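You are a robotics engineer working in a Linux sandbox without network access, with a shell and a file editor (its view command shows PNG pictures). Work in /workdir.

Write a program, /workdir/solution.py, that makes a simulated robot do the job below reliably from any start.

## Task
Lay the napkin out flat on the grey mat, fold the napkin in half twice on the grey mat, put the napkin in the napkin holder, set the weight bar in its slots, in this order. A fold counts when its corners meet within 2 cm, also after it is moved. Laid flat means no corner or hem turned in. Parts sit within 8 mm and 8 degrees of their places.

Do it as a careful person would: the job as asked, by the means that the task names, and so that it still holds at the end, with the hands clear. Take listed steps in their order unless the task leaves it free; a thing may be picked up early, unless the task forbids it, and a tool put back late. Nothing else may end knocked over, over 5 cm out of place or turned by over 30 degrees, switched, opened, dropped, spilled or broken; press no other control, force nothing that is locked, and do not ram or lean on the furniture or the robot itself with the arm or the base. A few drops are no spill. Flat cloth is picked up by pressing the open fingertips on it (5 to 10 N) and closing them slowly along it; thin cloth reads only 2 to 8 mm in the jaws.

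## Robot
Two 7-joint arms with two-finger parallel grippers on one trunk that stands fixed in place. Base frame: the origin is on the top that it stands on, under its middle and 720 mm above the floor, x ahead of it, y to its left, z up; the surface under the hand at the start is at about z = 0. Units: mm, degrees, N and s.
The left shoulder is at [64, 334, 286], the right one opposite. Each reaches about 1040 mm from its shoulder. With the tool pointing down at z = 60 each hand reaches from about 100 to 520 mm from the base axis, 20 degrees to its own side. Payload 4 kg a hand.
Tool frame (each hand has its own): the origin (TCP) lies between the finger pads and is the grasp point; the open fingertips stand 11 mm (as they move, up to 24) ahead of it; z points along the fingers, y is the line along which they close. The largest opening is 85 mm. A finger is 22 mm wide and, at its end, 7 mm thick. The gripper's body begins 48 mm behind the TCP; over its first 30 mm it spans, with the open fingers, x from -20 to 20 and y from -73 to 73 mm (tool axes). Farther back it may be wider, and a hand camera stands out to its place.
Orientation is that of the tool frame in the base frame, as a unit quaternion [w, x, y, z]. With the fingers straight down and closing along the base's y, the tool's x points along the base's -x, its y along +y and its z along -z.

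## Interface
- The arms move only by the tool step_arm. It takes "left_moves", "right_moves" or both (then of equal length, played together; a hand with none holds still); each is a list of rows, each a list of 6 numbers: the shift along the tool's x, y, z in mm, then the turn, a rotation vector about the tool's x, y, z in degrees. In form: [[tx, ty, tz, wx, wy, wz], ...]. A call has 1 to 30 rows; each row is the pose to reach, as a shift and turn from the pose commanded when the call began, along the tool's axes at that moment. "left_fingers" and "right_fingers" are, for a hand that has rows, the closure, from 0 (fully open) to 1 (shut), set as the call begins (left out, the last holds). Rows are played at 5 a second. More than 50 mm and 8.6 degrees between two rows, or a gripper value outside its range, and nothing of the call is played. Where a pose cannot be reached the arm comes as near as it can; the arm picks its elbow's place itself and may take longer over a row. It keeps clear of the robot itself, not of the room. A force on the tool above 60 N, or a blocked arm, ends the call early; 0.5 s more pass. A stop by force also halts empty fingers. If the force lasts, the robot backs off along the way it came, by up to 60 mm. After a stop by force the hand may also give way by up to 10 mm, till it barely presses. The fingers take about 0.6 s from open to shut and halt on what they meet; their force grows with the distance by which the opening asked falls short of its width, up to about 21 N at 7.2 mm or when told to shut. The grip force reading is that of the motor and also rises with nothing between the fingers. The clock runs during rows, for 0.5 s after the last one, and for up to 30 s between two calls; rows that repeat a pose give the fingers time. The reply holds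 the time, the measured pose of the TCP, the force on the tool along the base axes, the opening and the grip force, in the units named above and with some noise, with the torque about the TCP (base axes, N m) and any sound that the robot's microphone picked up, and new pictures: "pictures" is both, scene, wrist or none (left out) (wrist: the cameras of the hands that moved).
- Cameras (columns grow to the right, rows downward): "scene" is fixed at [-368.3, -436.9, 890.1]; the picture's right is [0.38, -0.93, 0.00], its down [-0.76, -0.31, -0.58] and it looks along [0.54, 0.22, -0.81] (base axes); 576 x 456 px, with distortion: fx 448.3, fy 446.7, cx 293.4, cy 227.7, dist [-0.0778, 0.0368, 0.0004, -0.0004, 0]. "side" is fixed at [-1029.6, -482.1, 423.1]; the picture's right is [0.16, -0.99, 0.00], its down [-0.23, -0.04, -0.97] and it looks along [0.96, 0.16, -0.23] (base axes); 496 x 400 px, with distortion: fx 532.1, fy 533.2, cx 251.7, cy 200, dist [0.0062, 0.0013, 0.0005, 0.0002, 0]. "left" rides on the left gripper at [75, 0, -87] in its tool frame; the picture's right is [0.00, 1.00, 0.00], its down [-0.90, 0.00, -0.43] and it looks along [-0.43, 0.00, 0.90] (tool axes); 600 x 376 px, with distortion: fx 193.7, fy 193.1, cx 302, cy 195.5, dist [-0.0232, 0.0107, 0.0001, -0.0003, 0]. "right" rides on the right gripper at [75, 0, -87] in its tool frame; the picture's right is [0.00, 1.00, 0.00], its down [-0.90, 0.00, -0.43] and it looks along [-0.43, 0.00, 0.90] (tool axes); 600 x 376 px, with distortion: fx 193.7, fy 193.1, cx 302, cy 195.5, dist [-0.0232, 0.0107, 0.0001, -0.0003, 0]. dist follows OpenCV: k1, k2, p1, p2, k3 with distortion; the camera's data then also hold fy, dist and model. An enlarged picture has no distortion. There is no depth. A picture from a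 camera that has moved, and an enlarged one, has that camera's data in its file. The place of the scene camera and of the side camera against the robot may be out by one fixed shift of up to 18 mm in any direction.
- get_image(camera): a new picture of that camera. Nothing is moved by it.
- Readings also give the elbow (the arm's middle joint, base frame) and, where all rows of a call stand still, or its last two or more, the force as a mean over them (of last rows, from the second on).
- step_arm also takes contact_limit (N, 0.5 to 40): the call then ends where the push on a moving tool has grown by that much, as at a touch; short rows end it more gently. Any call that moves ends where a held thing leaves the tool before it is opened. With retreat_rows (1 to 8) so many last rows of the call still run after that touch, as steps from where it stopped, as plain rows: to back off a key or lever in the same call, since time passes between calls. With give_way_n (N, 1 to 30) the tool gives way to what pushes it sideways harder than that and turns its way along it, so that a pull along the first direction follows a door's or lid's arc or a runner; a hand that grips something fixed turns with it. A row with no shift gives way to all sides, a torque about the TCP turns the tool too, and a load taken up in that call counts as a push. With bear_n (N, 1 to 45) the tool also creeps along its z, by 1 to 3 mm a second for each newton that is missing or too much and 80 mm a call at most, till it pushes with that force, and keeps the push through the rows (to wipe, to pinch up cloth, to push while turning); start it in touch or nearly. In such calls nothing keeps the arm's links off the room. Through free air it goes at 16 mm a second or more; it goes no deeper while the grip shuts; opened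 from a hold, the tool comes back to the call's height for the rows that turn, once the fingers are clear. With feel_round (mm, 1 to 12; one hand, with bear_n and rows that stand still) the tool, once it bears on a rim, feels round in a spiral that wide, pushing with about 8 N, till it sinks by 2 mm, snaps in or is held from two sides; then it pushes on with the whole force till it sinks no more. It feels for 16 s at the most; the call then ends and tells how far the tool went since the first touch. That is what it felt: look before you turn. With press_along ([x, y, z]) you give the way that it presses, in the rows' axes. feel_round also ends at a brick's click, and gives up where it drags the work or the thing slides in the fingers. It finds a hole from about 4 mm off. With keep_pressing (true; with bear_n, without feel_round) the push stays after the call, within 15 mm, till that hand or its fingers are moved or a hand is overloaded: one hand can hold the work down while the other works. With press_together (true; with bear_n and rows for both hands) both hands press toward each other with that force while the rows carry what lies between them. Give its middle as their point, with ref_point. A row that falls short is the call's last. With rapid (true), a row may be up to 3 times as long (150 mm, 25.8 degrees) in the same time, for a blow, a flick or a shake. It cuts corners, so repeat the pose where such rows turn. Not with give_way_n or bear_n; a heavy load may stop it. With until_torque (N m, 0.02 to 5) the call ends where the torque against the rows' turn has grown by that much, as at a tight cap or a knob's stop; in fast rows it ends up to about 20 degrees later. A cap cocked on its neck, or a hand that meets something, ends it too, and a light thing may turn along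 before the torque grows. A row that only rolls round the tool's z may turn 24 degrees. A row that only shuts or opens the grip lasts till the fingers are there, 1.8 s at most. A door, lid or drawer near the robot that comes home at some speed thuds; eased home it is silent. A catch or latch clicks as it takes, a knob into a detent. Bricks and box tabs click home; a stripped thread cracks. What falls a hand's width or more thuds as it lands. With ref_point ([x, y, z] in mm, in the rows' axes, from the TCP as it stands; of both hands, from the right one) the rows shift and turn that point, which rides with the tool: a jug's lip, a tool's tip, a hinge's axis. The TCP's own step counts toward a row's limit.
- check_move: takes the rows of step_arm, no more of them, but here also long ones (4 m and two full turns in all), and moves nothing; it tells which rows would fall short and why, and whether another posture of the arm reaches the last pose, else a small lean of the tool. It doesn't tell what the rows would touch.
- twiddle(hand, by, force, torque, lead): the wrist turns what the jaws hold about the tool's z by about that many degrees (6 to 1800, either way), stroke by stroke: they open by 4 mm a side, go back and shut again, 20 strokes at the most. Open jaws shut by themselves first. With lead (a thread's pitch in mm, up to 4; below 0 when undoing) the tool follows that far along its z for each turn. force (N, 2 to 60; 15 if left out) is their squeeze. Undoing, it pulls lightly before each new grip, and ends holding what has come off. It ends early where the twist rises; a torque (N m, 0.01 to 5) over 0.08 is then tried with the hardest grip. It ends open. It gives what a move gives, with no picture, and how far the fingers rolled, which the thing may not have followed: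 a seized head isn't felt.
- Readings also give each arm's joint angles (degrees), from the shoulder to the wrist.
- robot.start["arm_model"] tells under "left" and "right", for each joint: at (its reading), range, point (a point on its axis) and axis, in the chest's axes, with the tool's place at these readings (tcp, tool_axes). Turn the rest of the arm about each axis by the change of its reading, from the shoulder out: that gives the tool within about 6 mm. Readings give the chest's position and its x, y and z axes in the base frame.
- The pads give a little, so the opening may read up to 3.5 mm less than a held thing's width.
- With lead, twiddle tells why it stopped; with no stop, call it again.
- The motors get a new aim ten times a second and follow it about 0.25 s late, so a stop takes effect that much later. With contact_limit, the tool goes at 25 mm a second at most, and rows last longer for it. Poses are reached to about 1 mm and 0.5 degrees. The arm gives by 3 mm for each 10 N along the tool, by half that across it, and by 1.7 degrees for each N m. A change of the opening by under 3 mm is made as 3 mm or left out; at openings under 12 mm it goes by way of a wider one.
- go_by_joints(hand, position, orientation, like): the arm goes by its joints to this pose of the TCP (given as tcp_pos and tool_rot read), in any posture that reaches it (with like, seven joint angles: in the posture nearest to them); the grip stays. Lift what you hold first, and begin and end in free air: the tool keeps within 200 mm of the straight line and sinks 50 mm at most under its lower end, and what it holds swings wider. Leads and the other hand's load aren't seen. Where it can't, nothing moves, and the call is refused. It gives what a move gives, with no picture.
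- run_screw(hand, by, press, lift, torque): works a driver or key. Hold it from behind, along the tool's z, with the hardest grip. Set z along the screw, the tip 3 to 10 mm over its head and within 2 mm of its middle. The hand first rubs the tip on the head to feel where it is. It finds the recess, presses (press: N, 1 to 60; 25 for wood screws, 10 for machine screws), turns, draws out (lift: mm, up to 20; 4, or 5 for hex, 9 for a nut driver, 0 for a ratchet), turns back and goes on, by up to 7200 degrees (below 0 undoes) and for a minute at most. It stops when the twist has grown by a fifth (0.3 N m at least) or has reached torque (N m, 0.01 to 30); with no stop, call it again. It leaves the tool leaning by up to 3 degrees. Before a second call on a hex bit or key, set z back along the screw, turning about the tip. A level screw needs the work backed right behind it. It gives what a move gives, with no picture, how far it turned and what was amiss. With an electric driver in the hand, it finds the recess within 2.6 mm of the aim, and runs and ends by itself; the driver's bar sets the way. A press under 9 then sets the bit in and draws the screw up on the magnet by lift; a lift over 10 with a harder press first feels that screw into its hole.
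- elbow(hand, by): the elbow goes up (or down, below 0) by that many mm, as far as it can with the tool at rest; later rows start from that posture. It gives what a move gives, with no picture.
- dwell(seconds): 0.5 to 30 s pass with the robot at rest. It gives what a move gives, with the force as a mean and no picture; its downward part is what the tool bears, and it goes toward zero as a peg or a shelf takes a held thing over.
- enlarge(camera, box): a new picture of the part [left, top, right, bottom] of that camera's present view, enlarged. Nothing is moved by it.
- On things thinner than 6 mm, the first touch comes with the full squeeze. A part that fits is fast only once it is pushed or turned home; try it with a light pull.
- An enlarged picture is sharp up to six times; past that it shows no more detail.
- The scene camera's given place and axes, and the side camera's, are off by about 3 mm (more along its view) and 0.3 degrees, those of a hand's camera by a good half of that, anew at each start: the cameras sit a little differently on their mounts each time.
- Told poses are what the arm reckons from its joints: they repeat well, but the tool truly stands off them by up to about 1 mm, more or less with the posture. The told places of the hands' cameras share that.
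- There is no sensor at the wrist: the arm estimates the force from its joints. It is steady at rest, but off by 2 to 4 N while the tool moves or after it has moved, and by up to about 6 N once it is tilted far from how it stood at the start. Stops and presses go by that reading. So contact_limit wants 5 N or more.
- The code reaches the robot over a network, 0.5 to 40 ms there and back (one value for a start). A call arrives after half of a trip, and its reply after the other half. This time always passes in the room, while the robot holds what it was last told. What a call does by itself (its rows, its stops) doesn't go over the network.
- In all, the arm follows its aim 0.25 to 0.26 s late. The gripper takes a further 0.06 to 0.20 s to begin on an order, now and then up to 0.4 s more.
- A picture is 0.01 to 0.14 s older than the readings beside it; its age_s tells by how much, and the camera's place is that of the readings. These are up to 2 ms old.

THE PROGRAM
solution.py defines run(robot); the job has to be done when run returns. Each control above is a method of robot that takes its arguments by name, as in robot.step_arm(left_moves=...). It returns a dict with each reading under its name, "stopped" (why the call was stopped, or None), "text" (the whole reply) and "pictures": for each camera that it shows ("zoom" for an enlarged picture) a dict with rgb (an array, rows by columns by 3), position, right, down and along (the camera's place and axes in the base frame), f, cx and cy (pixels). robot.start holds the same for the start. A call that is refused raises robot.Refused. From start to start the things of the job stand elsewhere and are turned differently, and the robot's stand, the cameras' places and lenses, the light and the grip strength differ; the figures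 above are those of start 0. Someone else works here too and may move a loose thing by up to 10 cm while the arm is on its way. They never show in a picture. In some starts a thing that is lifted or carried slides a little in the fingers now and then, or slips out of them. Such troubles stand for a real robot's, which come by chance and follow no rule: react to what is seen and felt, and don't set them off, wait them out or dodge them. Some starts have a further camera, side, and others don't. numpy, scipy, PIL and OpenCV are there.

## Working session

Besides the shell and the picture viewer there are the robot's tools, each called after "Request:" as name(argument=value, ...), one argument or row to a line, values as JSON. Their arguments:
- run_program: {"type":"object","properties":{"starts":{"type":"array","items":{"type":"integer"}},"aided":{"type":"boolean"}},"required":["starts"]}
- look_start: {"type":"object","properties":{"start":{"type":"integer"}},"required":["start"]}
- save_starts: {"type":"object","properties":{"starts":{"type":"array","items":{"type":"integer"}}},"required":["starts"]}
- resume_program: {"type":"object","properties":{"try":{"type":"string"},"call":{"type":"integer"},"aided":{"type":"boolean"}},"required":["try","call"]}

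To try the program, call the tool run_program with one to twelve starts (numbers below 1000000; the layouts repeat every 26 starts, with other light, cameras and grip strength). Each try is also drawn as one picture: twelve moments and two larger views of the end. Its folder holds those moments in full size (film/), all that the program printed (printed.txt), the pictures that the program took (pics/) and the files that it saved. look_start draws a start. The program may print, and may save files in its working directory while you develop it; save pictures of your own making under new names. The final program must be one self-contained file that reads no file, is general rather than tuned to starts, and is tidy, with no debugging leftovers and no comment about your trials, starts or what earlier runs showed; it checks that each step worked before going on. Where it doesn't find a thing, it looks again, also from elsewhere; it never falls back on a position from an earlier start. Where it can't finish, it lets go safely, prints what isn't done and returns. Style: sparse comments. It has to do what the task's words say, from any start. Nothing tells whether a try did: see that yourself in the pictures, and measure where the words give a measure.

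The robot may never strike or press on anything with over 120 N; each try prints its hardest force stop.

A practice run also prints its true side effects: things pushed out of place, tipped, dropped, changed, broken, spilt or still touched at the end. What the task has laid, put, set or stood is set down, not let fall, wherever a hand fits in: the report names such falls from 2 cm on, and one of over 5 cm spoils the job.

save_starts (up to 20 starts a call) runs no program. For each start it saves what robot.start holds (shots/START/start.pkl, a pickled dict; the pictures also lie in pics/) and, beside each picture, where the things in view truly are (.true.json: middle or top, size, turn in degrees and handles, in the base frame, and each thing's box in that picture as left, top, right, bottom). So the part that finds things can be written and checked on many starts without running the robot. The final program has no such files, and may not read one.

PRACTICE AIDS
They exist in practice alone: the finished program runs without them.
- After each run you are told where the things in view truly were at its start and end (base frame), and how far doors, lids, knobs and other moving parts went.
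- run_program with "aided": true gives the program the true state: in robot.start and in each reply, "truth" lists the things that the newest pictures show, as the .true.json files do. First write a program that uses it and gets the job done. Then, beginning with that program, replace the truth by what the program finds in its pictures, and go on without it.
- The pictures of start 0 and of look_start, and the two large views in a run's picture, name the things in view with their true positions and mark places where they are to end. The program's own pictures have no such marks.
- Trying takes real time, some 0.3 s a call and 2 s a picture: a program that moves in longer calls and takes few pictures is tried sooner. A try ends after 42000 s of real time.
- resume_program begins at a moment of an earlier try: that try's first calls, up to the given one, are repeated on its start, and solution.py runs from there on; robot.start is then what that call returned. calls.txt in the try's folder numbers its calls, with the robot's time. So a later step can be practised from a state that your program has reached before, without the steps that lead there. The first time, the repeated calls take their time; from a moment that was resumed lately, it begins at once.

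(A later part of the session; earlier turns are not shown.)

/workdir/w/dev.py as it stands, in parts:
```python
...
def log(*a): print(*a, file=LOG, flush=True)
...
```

```bash
cd /workdir && cat src/a_core.py src/c_hands.py
```

```text
"""Lay a napkin flat, fold it twice, put it in its holder and set the weight bar on it."""
from collections import Counter
from contextlib import suppress
from itertools import combinations

import cv2
import numpy as np
from scipy.spatial.transform import Rotation

HANDS = ('left', 'right')
TIP = 24.0                                 # shut fingertips ahead of the TCP
WRIST = 333.0                              # wrist behind the shut fingertips
CAMERA = np.array([75.0, 0.0, -87.0])      # hand camera in the tool frame
OPENING = 85.0
BASES = {'left': np.array([60.0, 330.0]), 'right': np.array([60.0, -330.0])}
BASE_RADIUS = 46.0                         # of the arms' feet and of the trunk's foot
HOVER = 75.0

SIDE = 375.0                               # of the napkin
BITE, INSET = 31.0, 7.5                    # cloth gathered at a corner; fingers' middle from the side hem
FIRM = 1.3                                 # least opening read with a ridge of cloth in the fingers
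DEPTH = 31.0                               # of a grip on the faces of the cloth
GRIP = 16.0                                # from the corner, for the second fold
HELD = 33.0                                # cloth between the pads once they have shut
STAGGER = 6.0                              # of the first fold's layers; the second fold takes it up
AXLE = 130.0                               # behind the hand; the trailing napkin turns about it
RIM, POSTS = 20.0, 42.0                    # heights of the holder
PARK = np.array([600.0, -570.0])           # for the bar, clear of the folding and the carrying


class Failed(Exception):
    """A step did not work."""


class Unclear(Failed):
    """A picture does not show what was looked for."""


def unit(v):
    v = np.asarray(v, float)
    return v / max(np.linalg.norm(v), 1e-9)


def heading(v):
    return float(np.degrees(np.arctan2(v[1], v[0])))


def direction(degrees):
    return np.array([np.cos(np.radians(degrees)), np.sin(np.radians(degrees))])


def left_of(v):
    return np.array([-v[1], v[0]])


def wrap(degrees, low, period=180.0):
    return (degrees - low) % period + low


def at(p, z):
    return np.array([p[0], p[1], z], float)


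def each(value, hand):
    return value[hand] if isinstance(value, dict) else value


def tool(yaw, toward=180.0, lean=0.0):
    """Fingers down, closing along the heading yaw + 90, their tips swung to the heading `toward`."""
    axis = at(-left_of(direction(toward)), 0)
    turn = Rotation.from_rotvec(axis * lean, degrees=True) * Rotation.from_euler('z', yaw, degrees=True)
    return turn.as_matrix() @ np.diag([-1.0, 1.0, -1.0])


def slanted(yaw=0.0):
    """The tool leaning so that its camera looks straight down."""
    return tool(yaw, yaw + 180, 25)


def on_knob(p, yaw, height):
    """The pose in which the hand holds the weight bar with its foot at that height."""
    R = slanted(yaw)
    return at(p, height + 24) + 9 * R[:, 2], R


def reachable(hand, p, yaw, free=False):
    """The most upright tool that reaches p; unless free, it leans only about its closing axis."""
    out = np.asarray(p[:2]) - BASES[hand]
    back = unit(out) if free else direction(yaw) * np.sign(direction(yaw) @ out)
    leans = [lean for lean in range(41) if np.linalg.norm(out + back * WRIST * np.sin(np.radians(lean))) > 268]
    return tool(yaw, heading(-back), min(leans, default=40))


def touch_height(R, opening):
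    """Height of the shut fingertips' place at which the fingers meet the table."""
    drawn_back = np.interp(opening, [0, 40, 50, 65, 85], [0, 0, 1.5, 5, 12])
    return 11 * abs(R[2, 0]) + (7 + opening / 2) * abs(R[2, 1]) + drawn_back * R[2, 2]


class Arms:
    """Moves the hands; a pose is (place of the shut fingertips, rotation matrix)."""

    def __init__(self, robot):
        self.robot = robot
        self.now = robot.start
        self.shut = dict.fromkeys(HANDS, False)

    def pose(self, hand):
        w, x, y, z = self.now[hand + '_tool_rot']
        R = Rotation.from_quat([x, y, z, w]).as_matrix()
        return np.array(self.now[hand + '_tcp_pos'], float) + TIP * R[:, 2], R

    def tip(self, hand):
        return self.pose(hand)[0]

    def width(self, hand):
        return self.now[hand + '_grip_width']

    def force(self, hand):
        return np.array(self.now[hand + '_wrist_force'], float)

    def step(self, rows, opening=None, **options):
        for hand, moves in rows.items():
            options[hand + '_moves'] = moves
            if opening is not None:
                options[hand + '_fingers'] = float(1 - each(opening, hand) / OPENING)
                self.shut[hand] = each(opening, hand) == 0
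        self.now = self.robot.step_arm(**options)
        stopped = self.now['stopped']
        if stopped and 'held thing' not in stopped and 'contact_limit' not in options:
            raise Failed('an arm was stopped: ' + stopped)
        return not stopped

    def stay(self, hands, rows=1, **options):
        return self.step({hand: [[0.0] * 6] * rows for hand in hands}, **options)

    def move(self, routes, pace=44.0, **options):
        """Takes each hand through its list of poses, in step with the other. False if it was stopped."""
        paths = {hand: [self.pose(hand)] for hand in routes}
        for leg in range(max(map(len, routes.values()))):
            legs, count = {}, 1
            for hand, route in routes.items():
                p0, R0 = paths[hand][-1]
                p1, R1 = route[min(leg, len(route) - 1)]
                turn = Rotation.from_matrix(R0.T @ R1).as_rotvec()
                legs[hand] = p0, p1 - p0, R0, turn
                count = max(count, np.linalg.norm(p1 - p0) / pace, np.degrees(np.linalg.norm(turn)) / 7.8)
            count = int(np.ceil(count))
            for hand, (p0, shift, R0, turn) in legs.items():
                paths[hand] += [(p0 + shift * k / count, R0 @ Rotation.from_rotvec(turn * k / count).as_matrix())
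                                for k in range(1, count + 1)]
        total = len(next(iter(paths.values())))
        for first in range(1, total, 30):
            rows = {hand: self.rows(hand, path[first:first + 30]) for hand, path in paths.items()}
            if not self.step(rows, **options):
                return False
            if any(np.linalg.norm(self.tip(hand) - path[:first + 30][-1][0]) > 18 for hand, path in paths.items()):
                raise Failed('an arm could not reach its place')
        return True

    def rows(self, hand, path):
        p0, R0 = self.pose(hand)
        return [[*map(float, R0.T @ (p - TIP * R[:, 2] - p0 + TIP * R0[:, 2])),
                 *map(float, Rotation.from_matrix(R0.T @ R).as_rotvec(degrees=True))] for p, R in path]

    def swing(self, hand, pose, like):
        """Goes to a pose by the joints, in the posture nearest to the given angles."""
        p, R = pose
        x, y, z, w = map(float, Rotation.from_matrix(R).as_quat())
        self.now = self.robot.go_by_joints(hand=hand, position=list(map(float, p - TIP * R[:, 2])), orientation=[w, x, y, z], like=like)
        if self.now['stopped']:
            raise Failed('an arm was stopped: ' + self.now['stopped'])

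    def raise_elbows(self):
        for hand in HANDS:
            if abs(self.now[hand + '_joint angles'][2]) > 55:
                self.now = self.robot.elbow(hand=hand, by=300)

    def shift(self, shifts, **options):
        return self.move({hand: [(self.tip(hand) + d, self.pose(hand)[1])] for hand, d in shifts.items()}, **options)


def camera_pose(place, R):
    return np.asarray(place, float) - R @ CAMERA + TIP * R[:, 2], R


class Hands(Arms):
    """What the fingers can do with cloth. Goals map a hand to (place on the table, rotation matrix)."""

    def hover(self, goals, opening=None, height=HOVER, **options):
        self.move({hand: [(at(p, height), R)] for hand, (p, R) in goals.items()}, opening=opening, pictures='wrist', **options)

    def rise(self, hands, height=HOVER, **options):
        self.move({hand: [(at(self.tip(hand), height), self.pose(hand)[1])] for hand in hands}, **options)

    def press(self, goals, opening, force=8.0, level=0.0):
        """Sets the fingertips down; gives the height at which each hand found the cloth."""
        lowest = {hand: touch_height(R, each(opening, hand)) for hand, (_, R) in goals.items()}
        self.move({hand: [(at(p, level + z + lowest[hand]), R) for z in (25, 1.5)] for hand, (p, R) in goals.items()}, pace=25)
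        for _ in range(5):
            self.stay(goals, 2, bear_n=force)
            if all(-self.force(hand) @ self.pose(hand)[1][:, 2] > force - 2.5 for hand in goals):
                break
        return {hand: self.tip(hand)[2] - lowest[hand] for hand in goals}

    def glide(self, goals, opening, floors, **options):
        self.move({hand: [(at(p, floors[hand] + touch_height(R, each(opening, hand))), R)] for hand, (p, R) in goals.items()},
                  opening=opening, **options)

    def drag(self, starts, ends, pace=20, force=8.0, level=0.0):
        """Presses shut fingers on the cloth and slides it."""
        self.hover(starts, 0)
        self.glide(ends, 0, self.press(starts, 0, force, level), pace=pace)
        self.shift({hand: -70 * self.pose(hand)[1][:, 2] for hand in ends})

    def pinch(self, goals, opening):
        """Pushes up a ridge of cloth in each hand."""
        self.press(goals, opening)
        self.stay(goals, 1, bear_n=8.0, opening=0)
        self.settle(goals)

    def settle(self, hands):
        """A ridge that wedges the fingers settles when they let go and shut again."""
        for opening in (24, 32, 40):
            wedged = [hand for hand in hands if self.width(hand) > 5.5]
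            if wedged:
                self.stay(wedged, 1, opening=opening)
                self.stay(wedged, 1, opening=0)

    def gather(self, hands, aim):
        """Pinches till each hand has a firm grip. For the hands that lack one, aim gives goals and an opening."""
        for attempt in range(4):
            goals, opening = aim(hands, attempt)
            self.pinch(goals, opening)
            hands = [hand for hand in hands if self.width(hand) < FIRM]
            if not hands:
                return
            self.stay(hands, 1, opening=opening)
            self.rise(hands, 30)
        raise Failed('the fingers got no grip on the napkin')

    def holds(self, hand):
        return self.shut[hand] and self.width(hand) > 0.6

    def check_grip(self, hands):
        if not all(self.holds(hand) for hand in hands):
            raise Failed('the fingers are empty')

    def carry(self, routes, **options):
        if not self.move(routes, **options):
            self.stay(routes)
            self.check_grip(routes)
            self.move({hand: route[-1:] for hand, route in routes.items()}, **options)
        self.check_grip(routes)

    def stretch(self, span):
        """Takes the hands apart, to a span or till the cloth between them is taut. Gives the span reached."""
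        def apart(by, **options):
            return self.shift({'left': (0, by / 2, 0), 'right': (0, -by / 2, 0)}, **options)
        slack = span - (self.tip('left') - self.tip('right'))[1]
        if slack > 3 and not apart(slack, pace=2.5, contact_limit=8.0):
            apart(-9)
            span = (self.tip('left') - self.tip('right'))[1]
        self.check_grip(HANDS)
        return span

    def plan(self, hand, middle, level=1.5, reach=110):
        """The surroundings of a point in the hand's newest picture."""
        return Plan(self.now['pictures'][hand], middle - reach, middle + reach, level, 0.75, fingers=True)

    def corner(self, hand, guess, outward, level=1.5):
        plan = self.plan(hand, guess, level)
        found = plan.corner(plan.cloth(), guess, unit(outward))
        if found is None:
            raise Unclear('a corner of the napkin is not where it was expected')
        return found


class Edge:
    """The side of the napkin that the hands work on: its outward direction, and each hand's end and yaw."""

    def __init__(self, out, left, yaws):
        self.out, self.sides, self.yaws = out, {'left': left, 'right': -left}, yaws

    def place(self, hand, corner, ahead, inset=INSET):
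        return corner + ahead * self.out - inset * self.sides[hand]

    def goals(self, corners, ahead, inset=INSET, lean=0.0):
        return {hand: (self.place(hand, p, each(ahead, hand), each(inset, hand)), tool(self.yaws[hand], heading(-self.out), each(lean, hand)))
                for hand, p in corners.items()}

    def route(self, corners, *stations):
        """Poses beside the corners; a station is (how far ahead, height, lean of the tips against that way)."""
        return {hand: [(at(self.place(hand, p, each(ahead, hand)), each(z, hand)), tool(self.yaws[hand], heading(-self.out), each(lean, hand)))
                       for ahead, z, lean in stations] for hand, p in corners.items()}
```

```bash
cd /workdir && cat src/b_see.py && sed -n 262,268p src/d_job.py && cat w/dev.py && cat w/tr1.py
```

```text
def project(picture, points):
    axes = np.array([picture['right'], picture['down'], picture['along']], float)
    q = (np.asarray(points, float) - picture['position']) @ axes.T
    x, y = (q[..., i] / np.maximum(q[..., 2], 1e-3) for i in (0, 1))
    if picture.get('dist') is not None:
        k1, k2, p1, p2, k3 = picture['dist']
        r2 = np.minimum(x * x + y * y, 6.0)
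        k = 1 + r2 * (k1 + r2 * (k2 + r2 * k3))
        x, y = (x * k + 2 * p1 * x * y + p2 * (r2 + 2 * x * x), y * k + p1 * (r2 + 2 * y * y) + 2 * p2 * x * y)
    return np.stack([picture['cx'] + picture['f'] * x, picture['cy'] + picture.get('fy', picture['f']) * y], -1)


def disc(radius):
    return cv2.getStructuringElement(cv2.MORPH_ELLIPSE, (2 * int(radius) + 1,) * 2)


def opened(mask, radius):
    return cv2.morphologyEx(mask.astype(np.uint8), cv2.MORPH_OPEN, disc(radius)) > 0


def closed(mask, radius):
    return cv2.morphologyEx(mask.astype(np.uint8), cv2.MORPH_CLOSE, disc(radius)) > 0


def grown(mask, radius):
    return cv2.dilate(mask.astype(np.uint8), disc(radius)) > 0


def largest(mask):
    count, labels, stats, _ = cv2.connectedComponentsWithStats(mask.astype(np.uint8))
    return labels == 1 + np.argmax(stats[1:, cv2.CC_STAT_AREA]) if count > 1 else mask


class Plan:
    """A picture redrawn as seen from straight above, on a level plane; rows run along x, columns along y."""

    def __init__(self, picture, low, high, z=0.0, cell=1.5, fingers=False):
        self.low, self.cell = np.array(low, float), cell
        x, y = np.meshgrid(np.arange(low[0], high[0], cell), np.arange(low[1], high[1], cell), indexing='ij')
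        self.xy = np.stack([x, y], -1)
        uv = project(picture, np.stack([x, y, np.full_like(x, z)], -1)).astype(np.float32)
        height, width = picture['rgb'].shape[:2]
        self.seen = self.clear = (uv > 1).all(-1) & (uv < [width - 2, height - 2]).all(-1)
        if fingers:
            u, v = (uv - [picture['cx'], picture['cy']]).transpose(2, 0, 1) / picture['f']
            self.clear = self.seen & ((v < 0.05) | (np.abs(u) > 0.6 + v))
        self.rgb = cv2.remap(np.asarray(picture['rgb'], np.float32), uv[..., 0], uv[..., 1], cv2.INTER_LINEAR,
                             borderMode=cv2.BORDER_REPLICATE) + 4

    def outline(self, mask):
        contours, _ = cv2.findContours(mask.astype(np.uint8), cv2.RETR_EXTERNAL, cv2.CHAIN_APPROX_NONE)
        return max(contours, key=len)[:, 0, ::-1] * self.cell + self.low

    def wood(self):
        """About one on the wooden top, about zero on everything grey, black or red."""
        yellow = cv2.GaussianBlur(self.rgb[..., 1] - self.rgb[..., 2], (0, 0), 0.7)
        low, high = np.percentile(yellow[self.seen], (15, 92))
        return np.clip((yellow - low) / max(high - low, 10), 0, 0.8) / 0.8

    def moved(self, values, by):
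        shift = np.float32([[1, 0, by[1] / self.cell], [0, 1, by[0] / self.cell]])
        return cv2.warpAffine(values, shift, values.shape[1::-1], borderMode=cv2.BORDER_REPLICATE)

    def corner(self, mask, guess, outward, reach=45.0):
        """The mask's corner near a guess and the directions of its two hems, the clockwise one first."""
        contours, _ = cv2.findContours(mask.astype(np.uint8), cv2.RETR_EXTERNAL, cv2.CHAIN_APPROX_NONE)
        cells = np.concatenate([np.zeros((0, 2), int)] + [c[:, 0, ::-1] for c in contours if len(c) > 80])
        points = cells[~grown(~self.clear, 5 / self.cell)[tuple(cells.T)]] * self.cell + self.low
        near = points[np.linalg.norm(points - guess, axis=1) < reach]
        if len(near) < 20:
            return None
        tip = near[np.argmax(near @ outward)]
        away = np.linalg.norm(points - tip, axis=1)
        lines = []
        for side in (1, -1):
            hem = points[(away > 7) & (away < 36) & (side * (points - tip) @ left_of(outward) > 0)]
            if len(hem) < 10:
                return None
            line = cv2.fitLine(hem.astype(np.float32), cv2.DIST_HUBER, 1.0, 0.01, 0.01)[:, 0].astype(float)
            lines.append((line[2:], line[:2] * np.sign(line[:2] @ (line[2:] - tip))))
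        (a, u), (b, v) = lines
        if abs(u @ v) > 0.6:
            return None
        crossing = a + np.linalg.solve(np.array([u, -v]).T, b - a)[0] * u
        return (crossing if np.linalg.norm(crossing - tip) < 8 else tip), u, v

    def edge(self, mask, p, way, half=6.0):
        """The point at which a line from p leaves the mask for good."""
        offsets = self.xy[mask] - p
        along = offsets[np.abs(offsets @ left_of(way)) < half] @ way
        if len(along) < 30:
            raise Failed('the napkin is not where it was expected')
        return p + way * np.sort(along)[-int(half / self.cell)]

    def stripes(self):
        return opened(self.cloth() & ~self.red(), 1.5 / self.cell)

    def first_stripe(self, p, way):
        """How far from p the middle of the first stripe lies that crosses a line, or None."""
        offsets = self.xy[self.stripes()] - p
        along = offsets[(np.abs(offsets @ left_of(way)) < 8) & (offsets @ way > 22) & (offsets @ way < 75)] @ way
        if len(along) * self.cell ** 2 < 50:
            return None
        return np.median(along[along < np.percentile(along, 5) + 10])

    def top_corner(self, guess, along, across, stripe):
        """The uppermost layer's corner, told by where its first stripe ends; both directions point inward."""
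        lengths, widths = np.arange(50, -35, -1.0), np.arange(-24, 24.1, 0.5)
        cells = (guess + lengths[:, None, None] * along + (stripe + widths[:, None]) * across - self.low) / self.cell
        rows = cv2.remap(self.stripes().astype(np.uint8), *cells.astype(np.float32).transpose(2, 0, 1)[::-1], cv2.INTER_NEAREST) > 0
        if not rows[0].any():
            return None
        track = [min(widths[rows[0]], key=abs)]
        for row in rows:
            near = widths[row & (np.abs(widths - track[-1]) < 8)]
            if len(near) < 6:
                break
            track.append(near.mean())
            if len(track) > 9 and abs(track[-1] - track[-5]) > 2.8:
                del track[-2:]
                break
        return guess + lengths[len(track) - 2] * along + track[-4] * across if len(track) > 8 else None

    def even(self, mask):
        """Whether the stripes run the same way all over the cloth."""
        slope = np.stack(np.gradient(cv2.GaussianBlur(np.log(self.rgb[..., 1]), (0, 0), 1.5 / self.cell)), -1)
        depth = cv2.distanceTransform(mask.astype(np.uint8), cv2.DIST_L2, 5) * self.cell
        slope *= (depth > 16)[..., None]
        ways = np.linalg.eigh(np.einsum('ijk,ijl->kl', slope, slope))[1]
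        along, across = (cv2.blur((slope @ way) ** 2, (int(60 / self.cell),) * 2) for way in ways.T)
        return (along < 0.7 * across)[depth > 36].all()

    def red(self):
        r, g, b = np.log(cv2.GaussianBlur(self.rgb, (0, 0), 0.7)).transpose(2, 0, 1)
        return (r + b - 2 * g > 0.26) & (r - g > 0.3) & (r > np.log(35)) & self.seen

    def cloth(self):
        """The red cloth together with its light stripes."""
        red = opened(self.red(), 1)
        if not red.any():
            return red
        r, g, b = cv2.GaussianBlur(self.rgb, (0, 0), 0.7).transpose(2, 0, 1).copy()
        spread = 6 / self.cell
        shade = cv2.GaussianBlur(r * red, (0, 0), spread) / (cv2.GaussianBlur(red.astype(np.float32), (0, 0), spread) + 1e-6)
        stripes = b > 1.2 * cv2.morphologyEx(b, cv2.MORPH_OPEN, disc(10 / self.cell))
        stripes &= grown(red, 10 / self.cell) & self.seen & (r > 0.88 * shade)
        inner = stripes & closed(red, 6 / self.cell)
        stripes &= g / b < 1.07 * np.median((g / b)[inner if inner.any() else red])
        return opened(closed(red | stripes, 4.5 / self.cell), 4.5 / self.cell)


class Box:
    """A rectangle that stands out by being wooden, or by not being so."""

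    def __init__(self, length, width, wooden=False):
        self.half, self.wooden = np.array([length, width]) / 2, wooden
        self.size = np.linalg.norm(self.half)

    def scores(self, plan, yaws):
        values = (plan.wood() if self.wooden else 1 - plan.wood()).astype(np.float32)
        half = int((self.size + 10) / plan.cell)
        grid = np.stack(np.mgrid[-half:half + 1, -half:half + 1], -1) * plan.cell
        for yaw in yaws:
            inside = (self.half - np.abs(grid @ np.array([direction(yaw), direction(yaw + 90)]).T)).min(-1)
            shape = np.clip(inside / plan.cell + 0.5, 0, 1).astype(np.float32)
            kernel = shape - cv2.GaussianBlur(shape, (0, 0), 5 / plan.cell)
            yield cv2.filter2D(values, -1, kernel / (kernel * shape).sum())


class Bar:
    """A light shaft with a crosspiece at each end; each part differs in colour from both of its flanks."""
    size = 128.0

    def scores(self, plan, yaws):
        light = (plan.rgb[..., 1] > 0.33 * np.percentile(plan.rgb[plan.seen][:, 1], 75)) & plan.seen & ~plan.red()
        colour = cv2.GaussianBlur(np.log(plan.rgb + 20), (0, 0), 1.2 / plan.cell)
        colour = 3 * colour - 2 * colour.mean(-1, keepdims=True)

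        def line(flank):
            a, b = (colour - plan.moved(colour, side * flank) for side in (1, -1))
            a, b, between = (np.sqrt(np.einsum('ijk,ijk->ij', c, c)) for c in (a, b, a - b))
            return np.tanh(1.5 * np.maximum(a + b - between, 0)) * light
        for yaw in yaws:
            u, v = direction(yaw), direction(yaw + 90)
            shaft, cross = line((5 + 2 * plan.cell) * v), line((3.3 + 2 * plan.cell) * u)
            shaft = sum(plan.moved(shaft, t * u) for t in (-18, -6, 6, 18)) / 4
            parts = [plan.moved(shaft, t * u) for t in (-96, -48, 48, 96)]
            parts += [plan.moved(cross, end * 124.7 * u + arm * 10 * v) for end in (1, -1) for arm in (1, -1)]
            yield np.exp(np.log(np.array(parts) + 0.02).mean(0))


MAT, HOLDER, KNOB, BAR = Box(460, 520), Box(235, 235), Box(22, 22, wooden=True), Bar()


def locate(picture, shape, z, low, high, yaws):
    """Score, place and heading of a shape whose middle lies between two points; found roughly and then finely."""
    scores = []
    for cell in (2.0, 0.8):
        plan = Plan(picture, np.subtract(low, shape.size + 20), np.add(high, shape.size + 20), z, cell)
        where = ((plan.xy >= low) & (plan.xy <= high)).all(-1)
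        table = np.array([score[where] for score in shape.scores(plan, yaws)])
        turn, index = np.unravel_index(np.argmax(table), table.shape)
        scores.append(float(table[turn, index]))
        place, yaw = plan.xy[where][index], float(yaws[turn])
        low, high, yaws = place - 5, place + 5, yaw + np.arange(-2, 2.1, 0.25)
    return scores[0], place, yaw


def polygon_area(points):
    x, y = points[..., 0], points[..., 1]
    return (x * np.roll(y, -1, -1) - y * np.roll(x, -1, -1)).sum(-1) / 2


class Cloth:
    """The napkin's outline. Corners go near-left, near-right, far-right, far-left; side i starts at corner i."""

    def __init__(self, plan, mask):
        if mask.sum() * plan.cell ** 2 < 2000:
            raise Unclear('the napkin was not found')
        self.outline, self.even = plan.outline(mask), plan.even(mask)
        if polygon_area(self.outline) < 0:
            self.outline = self.outline[::-1]
        self.area = polygon_area(self.outline)
        self.contour = self.outline.astype(np.float32)
        hull = cv2.approxPolyDP(cv2.convexHull(self.contour), 2.0, True)[:, 0].astype(float)
        if len(hull) < 4:
            hull = cv2.convexHull(self.contour)[:, 0].astype(float)
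        fours = hull[np.array(list(combinations(range(len(hull)), 4)))]
        four = fours[np.argmax(np.abs(polygon_area(fours)))]
        if polygon_area(four) < 0:
            four = four[::-1]
        sides = np.array([unit(v) for v in np.roll(four, -1, 0) - four])
        self.corners = np.roll(four, -np.argmax(np.roll(sides[:, 1], 2) - sides[:, 1]), 0)
        self.lengths = np.linalg.norm(np.roll(self.corners, -1, 0) - self.corners, axis=1)
        self.centre = self.corners.mean(0)
        self.square = np.array([self.sharp_corner(i) for i in range(4)])
        self.sides = np.linalg.norm(np.roll(self.square, -1, 0) - self.square, axis=1)
        near_left, near_right, far_right, far_left = self.square
        self.far = unit(far_left + far_right - near_left - near_right - left_of(far_left + near_left - far_right - near_right))

    def measures(self, width, depth, slack, fill):
        """Whether it is a smooth rectangle of about that size."""
        diagonals = np.linalg.norm(self.corners[:2] - self.corners[2:], axis=1)
        return (np.all(np.abs(self.lengths - [width, depth] * 2) < slack) and np.ptp(diagonals) < 2 * slack
                and self.area > fill * width * depth and self.even)

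    def flat(self):
        """Whether it lies open, with no corner or hem turned in."""
        return (self.measures(SIDE, SIDE, 24, 0.935) and self.sides.min() > SIDE - 20
                and all(self.depth(p) > -10 for p in self.square))

    def strip(self):
        return self.measures(SIDE, SIDE / 2, 24, 0.88) and np.all(np.abs(self.sides[1::2] - 184) < 11)

    def packet(self):
        return self.measures(SIDE / 2, SIDE / 2, 25, 0.85)

    def ends(self, far):
        """The left and the right end of the far or the near side, at least a hand's width apart."""
        left, right = self.corners[[3, 2] if far else [0, 1]]
        if left[1] - right[1] < 150:
            out = self.outline[:, 0] * (1 if far else -1)
            tip = self.outline[np.argmax(out)]
            other = self.outline[np.argmax(out + 10 * np.minimum(np.abs(self.outline[:, 1] - tip[1]), 180))]
            right, left = sorted((tip, other), key=lambda p: p[1])
        return {'left': left, 'right': right}

    def side_points(self, i):
        a, b = (np.argmin(np.linalg.norm(self.outline - self.corners[k % 4], axis=1)) for k in (i, i + 1))
        return np.roll(self.outline, -a, 0)[:(b - a) % len(self.outline) + 1]

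    def sharp_corner(self, i):
        """Where the two hems that meet at a corner cross."""
        lines = []
        for side in (i - 1, i):
            points = self.side_points(side)
            away = np.linalg.norm(points - self.corners[i], axis=1)
            points = points[(away > 10) & (away < 60)].astype(np.float32)
            if len(points) < 5:
                return self.corners[i]
            lines.append(cv2.fitLine(points, cv2.DIST_HUBER, 1.5, 0.01, 0.01)[:, 0].astype(float))
        a, b = lines
        t = np.linalg.lstsq(np.array([a[:2], -b[:2]]).T, b[2:] - a[2:], rcond=1e-2)[0]
        crossing = a[2:] + t[0] * a[:2]
        return crossing if np.linalg.norm(crossing - self.corners[i]) < 15 else self.corners[i]

    def depth(self, p):
        """How far p lies inside the outline."""
        return cv2.pointPolygonTest(self.contour, (float(p[0]), float(p[1])), True)

    def inside(self, p, depth):
        """The first point from p toward the middle that lies so deep inside the outline."""
< truncated lines 293-314 >
...in': return dict(t, own_corners=[t['own_corners'][i] for i in ORDER])
ORDER = [0, 1, 2, 3]
def brief(r, tag=''):
    s = '%-16s t%.1f r%.0f ' % (tag, r['time'], time.time() - T0)
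    for h in HANDS:
        w, x, y, z = r[h + '_tool_rot']; R = Rotation.from_quat([x, y, z, w]).as_matrix()
        s += '%s%s F%s w%.1f ' % (h[0], np.round(np.array(r[h + '_tcp_pos']) + 24 * R[:, 2]).astype(int).tolist(), np.round(r[h + '_wrist_force']).astype(int).tolist(), r[h + '_grip_width'])
    s = s.replace(', ', ',')
    if ELB: s += 'E%s%s ' % tuple(str(np.round(r[h + '_elbow']).astype(int).tolist()).replace(' ', '') for h in HANDS)
    t = nap(r)
    if t: s += '| %s %s %s' % (str(np.array(t['own_corners']).astype(int).tolist()).replace(' ', ''), t['lies_open'], t['top_z'])
    if r.get('stopped'): s += ' STOP ' + r['stopped'][14:110]
    log(s)
_step = Arms.step
def step(self, rows, opening=None, **o):
    f = sys._getframe(1)
    while f.f_code.co_name in ('move', 'stay', 'shift', 'step', 'glide', 'carry'): f = f.f_back
    try: ok = _step(self, rows, opening, **o)
    finally: brief(self.now, '%s:%d' % (f.f_code.co_name[:11], len(next(iter(rows.values())))))
    if 'short' in self.now['text'] and not self.now['stopped']: log('    TEXT', [l for l in self.now['text'].split('\n') if 'short' in l][0][:200])
    if opening in (24, 32, 40) and f.f_code.co_name == 'pinch': JAM[0] += 1
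    if f.f_code.co_name == 'pinch' and PT: log('    TEXT', self.now['text'].replace('\n', ' | ')[:PT])
    return ok
JAM = [0]; NSTEP = [0]
PT = 0; ELB = False
Arms.step = step
def save(name, rgb):
    NPIC[0] += 1
    cv2.imwrite('s%02d_%s.png' % (NPIC[0], name), np.ascontiguousarray(np.clip(rgb, 0, 255).astype(np.uint8)[..., ::-1]))
def draw(P, c=None, marks=()):
    im = np.clip(P.rgb, 0, 255).astype(np.uint8).copy()
    px = lambda p: tuple(int(round(v)) for v in ((np.array(p[:2]) - P.low) / P.cell)[::-1])
    if c is not None:
        for p in c.outline: im[px(p)[::-1]] = (0, 255, 0)
        for i, p in enumerate(c.corners): cv2.circle(im, px(p), 3 + i, (0, 0, 255), 1)
    for p in marks: cv2.drawMarker(im, px(p), (255, 255, 0), 0, 8)
    return im[::-1, ::-1]
_survey = Job.survey
def survey(self, *a, **k):
    c = _survey(self, *a, **k)
    if c is not None:
        log('   SEEN area %.3f' % (c.area / SIDE ** 2), 'flat' if c.flat() else 'no', 'dep %.1f' % min(c.depth(p) for p in c.square), 'corners', c.corners.round().astype(int).tolist(), 'len', c.lengths.round().tolist(), 'sides', c.sides.round().tolist(), 'square', c.square.round().astype(int).tolist())
    verdict(self)
    save('survey', draw(self.plan, c))
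    return c
Job.survey = survey
_CAMS = {}
def snap(job, name, cam, P=None, half=None):
    r = job.robot
    if P is None: return save(name, r.get_image(camera=cam)['pictures'][cam]['rgb'])
    if cam in HANDS or cam not in _CAMS:
        try: _CAMS[cam] = r.get_image(camera=cam)['pictures'][cam]
        except Exception: return
    c = _CAMS[cam]
    u, v = project(c, np.array(P, float)); s = half * c['f'] / np.linalg.norm(np.array(P) - c['position'])
    H, W = c['rgb'].shape[:2]; k = H / W
    save(name, r.enlarge(camera=cam, box=[int(max(0, u - s)), int(max(0, v - s * k)), int(min(W, u + s)), int(min(H, v + s * k))])['pictures']['zoom']['rgb'])
_corner = Plan.corner
def corner(self, mask, guess, outward, *a, **k):
    r = _corner(self, mask, guess, outward, *a, **k)
    log('   CORNER', np.round(guess), None if r is None else (r[0].round(1).tolist(), round(heading(r[1])), round(heading(r[2]))))
    im = draw(self, None, [] if r is None else [r[0]]).copy(); e = (mask & ~(cv2.erode(mask.astype(np.uint8), disc(1)) > 0))[::-1, ::-1]; im[e] = (0, 255, 0)
    c = (np.array(im.shape[:2]) - (np.array(guess) - self.low) / self.cell).astype(int); h = int(90 / self.cell)
    save('corner', im[max(0, c[0] - h):c[0] + h, max(0, c[1] - h):c[1] + h])
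    return r
Plan.corner = corner
_locate = locate
def locate(picture, shape, z, low, high, yaws):
    r = _locate(picture, shape, z, low, high, yaws)
    name = [k for k in ('MAT', 'HOLDER', 'BAR', 'KNOB') if globals()[k] is shape][0]
    log('   LOCATE %s z%.0f score %.2f %s %.2f' % (name, z, r[0], r[1].round(1), r[2]))
    return r
PICS_LOCATE = False
_nih = Job.napkin_in_holder
def nih(self):
    c = _nih(self); t = nap(self.hands.now)
    log('   TRAY middle', c.centre.round(1), 'turn %.1f' % heading(c.far), 'len', c.lengths.round().tolist(), 'sides', c.sides.round().tolist(), 'area %.3f' % (c.area / SIDE ** 2), 'truth', t and t['centre'])
    verdict(self); save('tray', draw(self.plan, c)); return c
Job.napkin_in_holder = nih
def variant():
    n = int(open('/workdir/w/variant.txt').read()); open('/workdir/w/variant.txt', 'w').write(str(n + 1)); log('VARIANT', n); return n
def tips(job, name, hand='right'):
    save(name, job.robot.enlarge(camera=hand, box=[252, 190, 352, 253])['pictures']['zoom']['rgb'])
_fs = Plan.first_stripe
def fs_(self, p, way):
    r = _fs(self, p, way); log('   STRIPE from', np.round(p), r and round(r, 1)); return r
Plan.first_stripe = fs_
_edge = Plan.edge
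def edge_(self, mask, p, way, half=6.0):
    r = _edge(self, mask, p, way, half); log('   EDGE', np.round(p), round(heading(way)), r.round(1)); return r
Plan.edge = edge_
def C(h): return np.array(nap(h.now)['own_corners'])[:, :2].astype(float)

def verdict(job):
    t = nap(job.hands.now)
    if not t: return
    c = np.array(t['own_corners'], float); d = lambda i, j: np.linalg.norm(c[i] - c[j])
    log('   TRUE folds', job.folds, 'open', t['lies_open'], 'top', t['top_z'], 'mid', t['centre'], 'd03 %.0f d12 %.0f' % (d(0, 3), d(1, 2)), 'spread %.1f' % max(d(i, j) for i, j in combinations(range(4), 2)), str(c.astype(int).tolist()).replace(' ', ''))
_lg = Job.let_go
def lg_(self):
    log('   LETGO', sys.exc_info()[1]); snap(self, 'letgo', 'scene'); return _lg(self)
Job.let_go = lg_
def shear(h):
    c = C(h); d = lambda i, j: np.linalg.norm(c[i] - c[j])
    log('   SHEAR %.1f' % ((d(0, 2) - d(1, 3)) / 2 ** .5), 'sides', [round(d(i, (i + 1) % 4)) for i in range(4)])

def zoom(job, hand, P, half):
    c = job.hands.now['pictures'][hand]
    uv = project(c, [at(np.array(P[:2]) + [i * half, j * half], 2) for i in (1, -1) for j in (1, -1)])
    lo, hi = np.clip(uv.min(0), 0, [600, 376]).astype(int), np.clip(uv.max(0), 0, [600, 376]).astype(int)
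    return job.robot.enlarge(camera=hand, box=[*map(int, lo), *map(int, hi)])['pictures']['zoom']
def check_hems(self, edge, corners):
    self.hands.hover(edge.goals(corners, -15, {'left': 5, 'right': 50}), OPENING, 110)
    for h in HANDS:
        p = corners[h] - 15 * edge.out - 35 * edge.sides[h]
        save(h, draw(Plan(zoom(self, h, p, 60), p - 55, p + 55, 2.5, 0.35)))
    log('   HEMS', {h: corners[h].round(1).tolist() for h in HANDS}, C(self.hands).tolist())
_skew = Job.skew
def skew_(self):
    shear(self.hands); _skew(self); shear(self.hands)
Job.skew = skew_
def rel(h, tag=''):
    t = nap(h.now); c = np.array(t['own_corners'], float)
    log('   REL', tag, c[0].astype(int).tolist(), str((c[1:] - c[0]).astype(int).tolist()).replace(' ', ''), 'top', t['top_z'], 'spread %.1f' % max(np.linalg.norm(c[i] - c[j]) for i, j in combinations(range(4), 2)), 'mid', t['centre'])

_swing = Arms.swing
def swing_(self, hand, pose, like):
    try: _swing(self, hand, pose, like)
    finally: log('swing', hand, self.now[hand + '_joint angles'], self.now['time'])
Arms.swing = swing_
_srv = Job.survey
def verdict(job, _v=verdict):
    if not nap(job.hands.now) and job.robot.start.get('truth'): job.hands.stay(['left'], pictures='wrist')
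    _v(job)

def note(self, tag):
    h = self.hands; h.stay(HANDS, pictures='wrist'); t = nap(h.now)
    if t:
        c = np.array(t['own_corners'], float); f = lambda v: str(np.round(v).astype(int).tolist()).replace(' ', '')
        log('  S %-8s' % tag, 'c1-tip', f(c[1] - h.tip('right')), 'c2-c1', f(c[2] - c[1]), 'c1-c0', f(c[1] - c[0]), 'c3-c0', f(c[3] - c[0]), 'c1-left', f(c[1] - h.tip('left')), 'w', h.width('left'), h.width('right'))
    save('tips', self.robot.enlarge(camera='right', box=[152, 120, 452, 308])['pictures']['zoom']['rgb'] if tag not in ('over', 'placed') else h.now['pictures']['right']['rgb'][40:340, 60:540])
Job.note = note

_ff = Job.first_fold
def ff_(self):
    self.hands.stay(['left'], pictures='wrist') if self.robot.start.get('truth') and not nap(self.hands.now) else 0
    if nap(self.hands.now):
        c = C(self.hands); ORDER[:] = [ORDER[np.argmin(np.linalg.norm(c - p, axis=1))] for p in self.cloth.square]
        log('   ORDER', ORDER); shear(self.hands)
    _ff(self)
Job.first_fold = ff_
def check_hems(self, edge, corners): pass
def note(self, tag):
    if tag not in NOTES or not self.robot.start.get('truth'): return
    h = self.hands; h.stay(HANDS, pictures='wrist'); t = nap(h.now)
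    if t:
        c = np.array(t['own_corners'], float); f = lambda v: str(np.round(v).astype(int).tolist()).replace(' ', '')
        log('  S %-8s' % tag, 'c1-tip', f(c[1] - h.tip('right')), 'c2-c1', f(c[2] - c[1]), 'c1-c0', f(c[1] - c[0]), 'c3-c0', f(c[3] - c[0]), 'w', h.width('left'), h.width('right'), 'c0', f(c[0]))
    for hand in NOTE_HANDS: save(tag + hand[0], h.now['pictures'][hand]['rgb'][70:340, 120:480])
    if tag in ZOOM: save(tag + 'z', self.robot.enlarge(camera='left', box=[222, 160, 382, 280])['pictures']['zoom']['rgb'])
ZOOM = ()
NOTE_HANDS = ('left',)
NOTES = ('held', 'around')
Job.note = note

_oc = Job.outer_corner
def oc_(self, hand, edge, guess, level=1.5):
    r = _oc(self, hand, edge, guess, level); P = self.hands.plan(hand, guess, level); t = nap(self.hands.now)
    c = [p for p in t['own_corners'] if np.linalg.norm(np.array(p[:2]) - r) < 50] if t else []
    log('  S corner seen', r.round(1), 'true', str(np.array(c).astype(int).tolist()).replace(' ', ''))
    m = P.cloth(); im = draw(P, None, [r]).copy(); im[(m & ~(cv2.erode(m.astype(np.uint8), disc(1)) > 0))[::-1, ::-1]] = (0, 255, 0)
    im[~P.clear[::-1, ::-1]] //= 2
    for p in c: cv2.circle(im, tuple(int(v) for v in (np.array(im.shape[:2]) - 1 - (np.array(p[:2]) - P.low) / P.cell)[::-1]), 2, (0, 0, 255), -1)
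    save('oc', im[50:-50, 50:-50])
    return r
Job.outer_corner = oc_

_uc = Job.upper_corner
def uc_(self, plan, corner, along, across, side):
    r = _uc(self, plan, corner, along, across, side); t = nap(self.hands.now)
    i = 1 if self.folds == 2 else (3 if side == 'left' else 2)
    c = np.array(t['own_corners'][i][:2]) if t else np.zeros(2)
    log('  U f%d %s' % (self.folds + self.stowed, side[0]), 'est-guess', None if r is None else (r - corner).round().astype(int).tolist(), 'err', None if r is None else (r - c).round().astype(int).tolist(), 'stripe', self.stripes.get(side))
    im = draw(plan, None, [] if r is None else [r]).copy(); px = lambda p: (np.array(im.shape[:2]) - 1 - (np.array(p[:2]) - plan.low) / plan.cell).astype(int)
    cv2.circle(im, tuple(int(v) for v in px(c)[::-1]), 2, (0, 0, 255), -1)
    k = px(corner + 22 * (along + across)); h = int(55 / plan.cell)
    save('up', im[max(0, k[0] - h):k[0] + h, max(0, k[1] - h):k[1] + h])
    return r
Job.upper_corner = uc_
_sb = Job.set_bar
def sb_(self):
    _sb(self); self.hands.stay(['right'], pictures='wrist')
    for t in self.hands.now.get('truth') or []:
        if t['name'] == 'weight bar': log('  X BAR', self.done, str(t['centre']).replace(' ', ''), t['yaw'], t['tilt'])
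        if t['name'] == 'napkin holder' and 'centre' in t: log('  X hold', str((np.array(t['centre'][:2]) - self.holder[0]).round(1).tolist()).replace(' ', ''))
Job.set_bar = sb_

_so = Job.shake_out
def so_(self):
    log('  X', 'far' if self.from_far else 'near'); _so(self)
Job.shake_out = so_
_do = Job.draw_out
def do_(self):
    log('  X draw'); _do(self)
Job.draw_out = do_
_note = Job.note
def note(self, tag):
    if tag != 'trail': return _note(self, tag)
    t = nap(self.hands.now); P = self.hands.plan('right', self.hands.tip('right')[:2] + [80, 0], 5.0, 130); m = largest(P.cloth())
    log('  X trail', t and str((np.array(t['centre'][:2]) - self.holder[0]).round().astype(int).tolist()).replace(' ', '')); save('trail', draw(P))
Job.note = note

_pinch = Hands.pinch
def pinch(self, goals, opening):
    self.press(goals, opening); pre = {h: (np.degrees(np.arcsin(self.pose(h)[1][2, 1])), np.degrees(np.arcsin(goals[h][1][2, 1])), self.force(h)[2]) for h in goals}
    self.stay(goals, 1, bear_n=8.0, opening=0)
    for h in goals: log('  P', sys._getframe(2).f_code.co_name, sys._getframe(3).f_code.co_name, h, '%.2f %.2f %.1f' % pre[h], self.width(h))
    if any(self.width(h) < FIRM for h in goals): log('  X weak', ''.join(h[0] for h in goals if self.width(h) < FIRM))
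    self.settle(goals)
Hands.pinch = pinch

_drift = Job.drift
def drift_(self):
    r = _drift(self); tip, R = self.hands.pose('right'); back = -unit(R[:2, 1]); t = nap(self.hands.now)
    o = np.array(t['centre'][:2]) - tip[:2] if t else back
    log('  X drift %.1f/%.1f' % (r, heading((o @ back, o @ left_of(back)))))
    P = self.hands.plan('right', tip[:2] + 100 * back, 6.0, 150); m = largest(P.cloth()); im = draw(P).copy()
    im[(m & ~(cv2.erode(m.astype(np.uint8), disc(1)) > 0))[::-1, ::-1]] = (0, 255, 0); save('drift', im)
    return r
Job.drift = drift_
exec(open('/workdir/w/bar1.py').read().split("if __name__")[0])
E=[];tiles=[]
for d in sorted(glob.glob('runs/168_start*')+glob.glob('runs/181_start*')):
    if d[-2:] in ('77','91','97') or '168_start83' in d: continue
    L=open(d+'/log.txt').read().split('\n')
    T=[np.array(json.loads(L[i+1].split()[-1]),float) for i,l in enumerate(L) if 'TRAY' in l]
    fs=[f for f in sorted(glob.glob(d+'/pics/*_right.json')) if np.linalg.norm(np.array(json.load(open(f))['position'])[[0,2]]-[215,300])<12]
    for f,t in zip(fs,T):
        p=load(f); cen=np.array(p['position'][:2])-[115,-20]
        P=Plan(p,cen-170,cen+170,12.0,1.0); m=largest(P.cloth() & closed(P.red(),12)); c=Cloth(P,m)
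        P2=Plan(p,cen-170,cen+170,8.0,1.0); red=largest(closed(P2.red(),6)); light=P2.rgb[...,1]
        white=(light>0.8*np.median(light[red&P2.stripes()]))&grown(red,9)
        m2=largest(opened(closed(red|white,3),4))&(np.abs(P2.xy-cen)<113).all(-1); c2=Cloth(P2,m2)
        true=np.array([t[:,0].max(),t[:,1].min()])
        up=P.top_corner(c.square[2]-12*c.far,left_of(c.far),-c.far,33.5)
        E.append((*(c.square[2]-true),*(c2.square[2]-true),*((up-t[1,:2]) if up is not None else (np.nan,)*2),t[1,0]-true[0]))
        if f==fs[-1] and len(tiles)<18:
            im=np.clip(P2.rgb,0,255).astype(np.uint8); im[m2&~(cv2.erode(m2.astype(np.uint8),disc(1))>0)]=(0,255,0)
            tiles.append(cv2.resize(im[200:310,30:140][::-1,::-1,::-1],(210,210)))
E=np.array(E); print(len(E),np.nanmean(E,0).round(1),np.nanstd(E,0).round(1),np.nanmax(E,0).round(),np.nanmin(E,0).round(),np.isnan(E).sum(0))
cv2.imwrite('w/m0.png',np.vstack([np.hstack(tiles[i:i+6]) for i in (0,6,12)]))
```

```bash
cd /workdir && cat > w/td.py <<'EOF'
import sys,glob,json,numpy as np
from itertools import combinations
for run in sys.argv[1:]:
  for d in sorted(glob.glob('runs/%s_start*'%run),key=lambda s:int(s.split('start')[1])):
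    try: L=open(d+'/log.txt').read().split('\n')
    except: continue
    T=[np.array(json.loads(L[i+1].split()[-1]),float) for i,l in enumerate(L) if 'TRAY' in l and 'TRUE' in L[i+1]]
    s=d.split('start')[1]+': '
    for t in T[:1]+T[1:][-1:] if len(sys.argv)>2 else T:
        s+=str((t[[1,2,3],:2]-t[0,:2]).astype(int).tolist()).replace(' ','')[1:-1].replace('],[','|')+'=%.0f '%max(np.linalg.norm(t[i]-t[j]) for i,j in combinations(range(4),2))
    print(s)
EOF
python3 w/td.py 181; cat w/sm.py | head -40
```

```text
83: [-27,2|-8,2|0,-7]=29 [-27,1|-8,2|0,-7]=29 [-27,1|-8,2|0,-7]=29 [-17,5|-6,3|0,-7]=22 [-16,5|-6,3|0,-7]=21 [-15,6|-6,3|0,-7]=20 
88: [-29,-5|-6,-4|-1,-8]=30 [-13,-1|-4,-3|0,-8]=16 [-11,0|-3,-3|0,-9]=15 
89: [-19,5|-2,3|1,-4]=22 [-11,5|0,4|2,-3]=16 
90: [-33,1|-20,5|-12,1]=34 [-20,5|-13,5|-10,1]=22 [-19,6|-13,4|-10,1]=21 
91: [-24,-13|-2,-11|-20,31]=46 
92: [-23,8|-6,6|0,-2]=26 [-11,11|-6,6|0,-2]=17 
93: [-30,-10|3,-4|2,-10]=34 [-3,-7|13,-3|2,-10]=16 [6,-2|14,-3|3,-10]=15 
94: [-25,6|-7,11|-11,18]=29 [-14,11|-4,12|-11,18]=24 [-11,13|-3,12|-11,18]=23 
95: [-22,2|-2,1|1,-6]=25 [-11,3|-2,1|1,-6]=16 
96: [-31,-9|-3,-5|0,-13]=32 [-16,-4|-2,-5|0,-13]=19 [-13,-2|-2,-5|0,-13]=18 [-12,0|-2,-5|0,-13]=19 [-11,0|-2,-5|0,-13]=18 [-10,2|-2,-4|1,-12]=19 
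97: 
98: [-23,10|-3,9|0,-2]=26 [-11,12|-3,8|0,-2]=19 
import sys,re,glob,json,numpy as np
f=lambda v:str(np.round(v).astype(int).tolist()).replace(' ','')
for d in sorted(glob.glob('runs/%s_start*'%sys.argv[1]),key=lambda s:int(s.split('start')[1])):
    try: L=open(d+'/log.txt').read().split('\n')
    except Exception: print(d,'no log'); continue
    out=[];tray=False
    for l in L:
        if 'TRAY' in l: tray=True
        m=re.search(r'TRUE folds (\d).*?top ([\d.]+) mid (\[.*?\]).*spread ([\d.]+) (\[.*)',l)
        if m:
            c=np.array(json.loads(m[5]),float)
            if m[1]=='1': out.append('F1 R%s L%s'%(f(c[2]-c[1]),f(c[3]-c[0])))
            if m[1]=='2': out.append(('TR' if tray else 'F2')+' %s s%.0f'%(f(c[1:]-c[0]),float(m[4]))+(' @'+f(json.loads(m[3])[:2]) if tray else ''))
            if m[1]=='0': out.append(re.search(r'open ([\d.]+)',l)[1].lstrip('0'))
            tray=False
        m=re.search(r'  S held +c1-tip (\S+) c2-c1 (\S+) c1-c0 \S+ c3-c0 (\S+) w (\S+ \S+)',l)
        if m: out.append('H %s %s w%s'%(m[1],m[2],m[4]))
        if 'LETGO' in l: out.append('!'+l[9:45])
        if '  X ' in l: out.append(l[4:])
    print(d.split('start')[1]+':',' '.join(out))
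```

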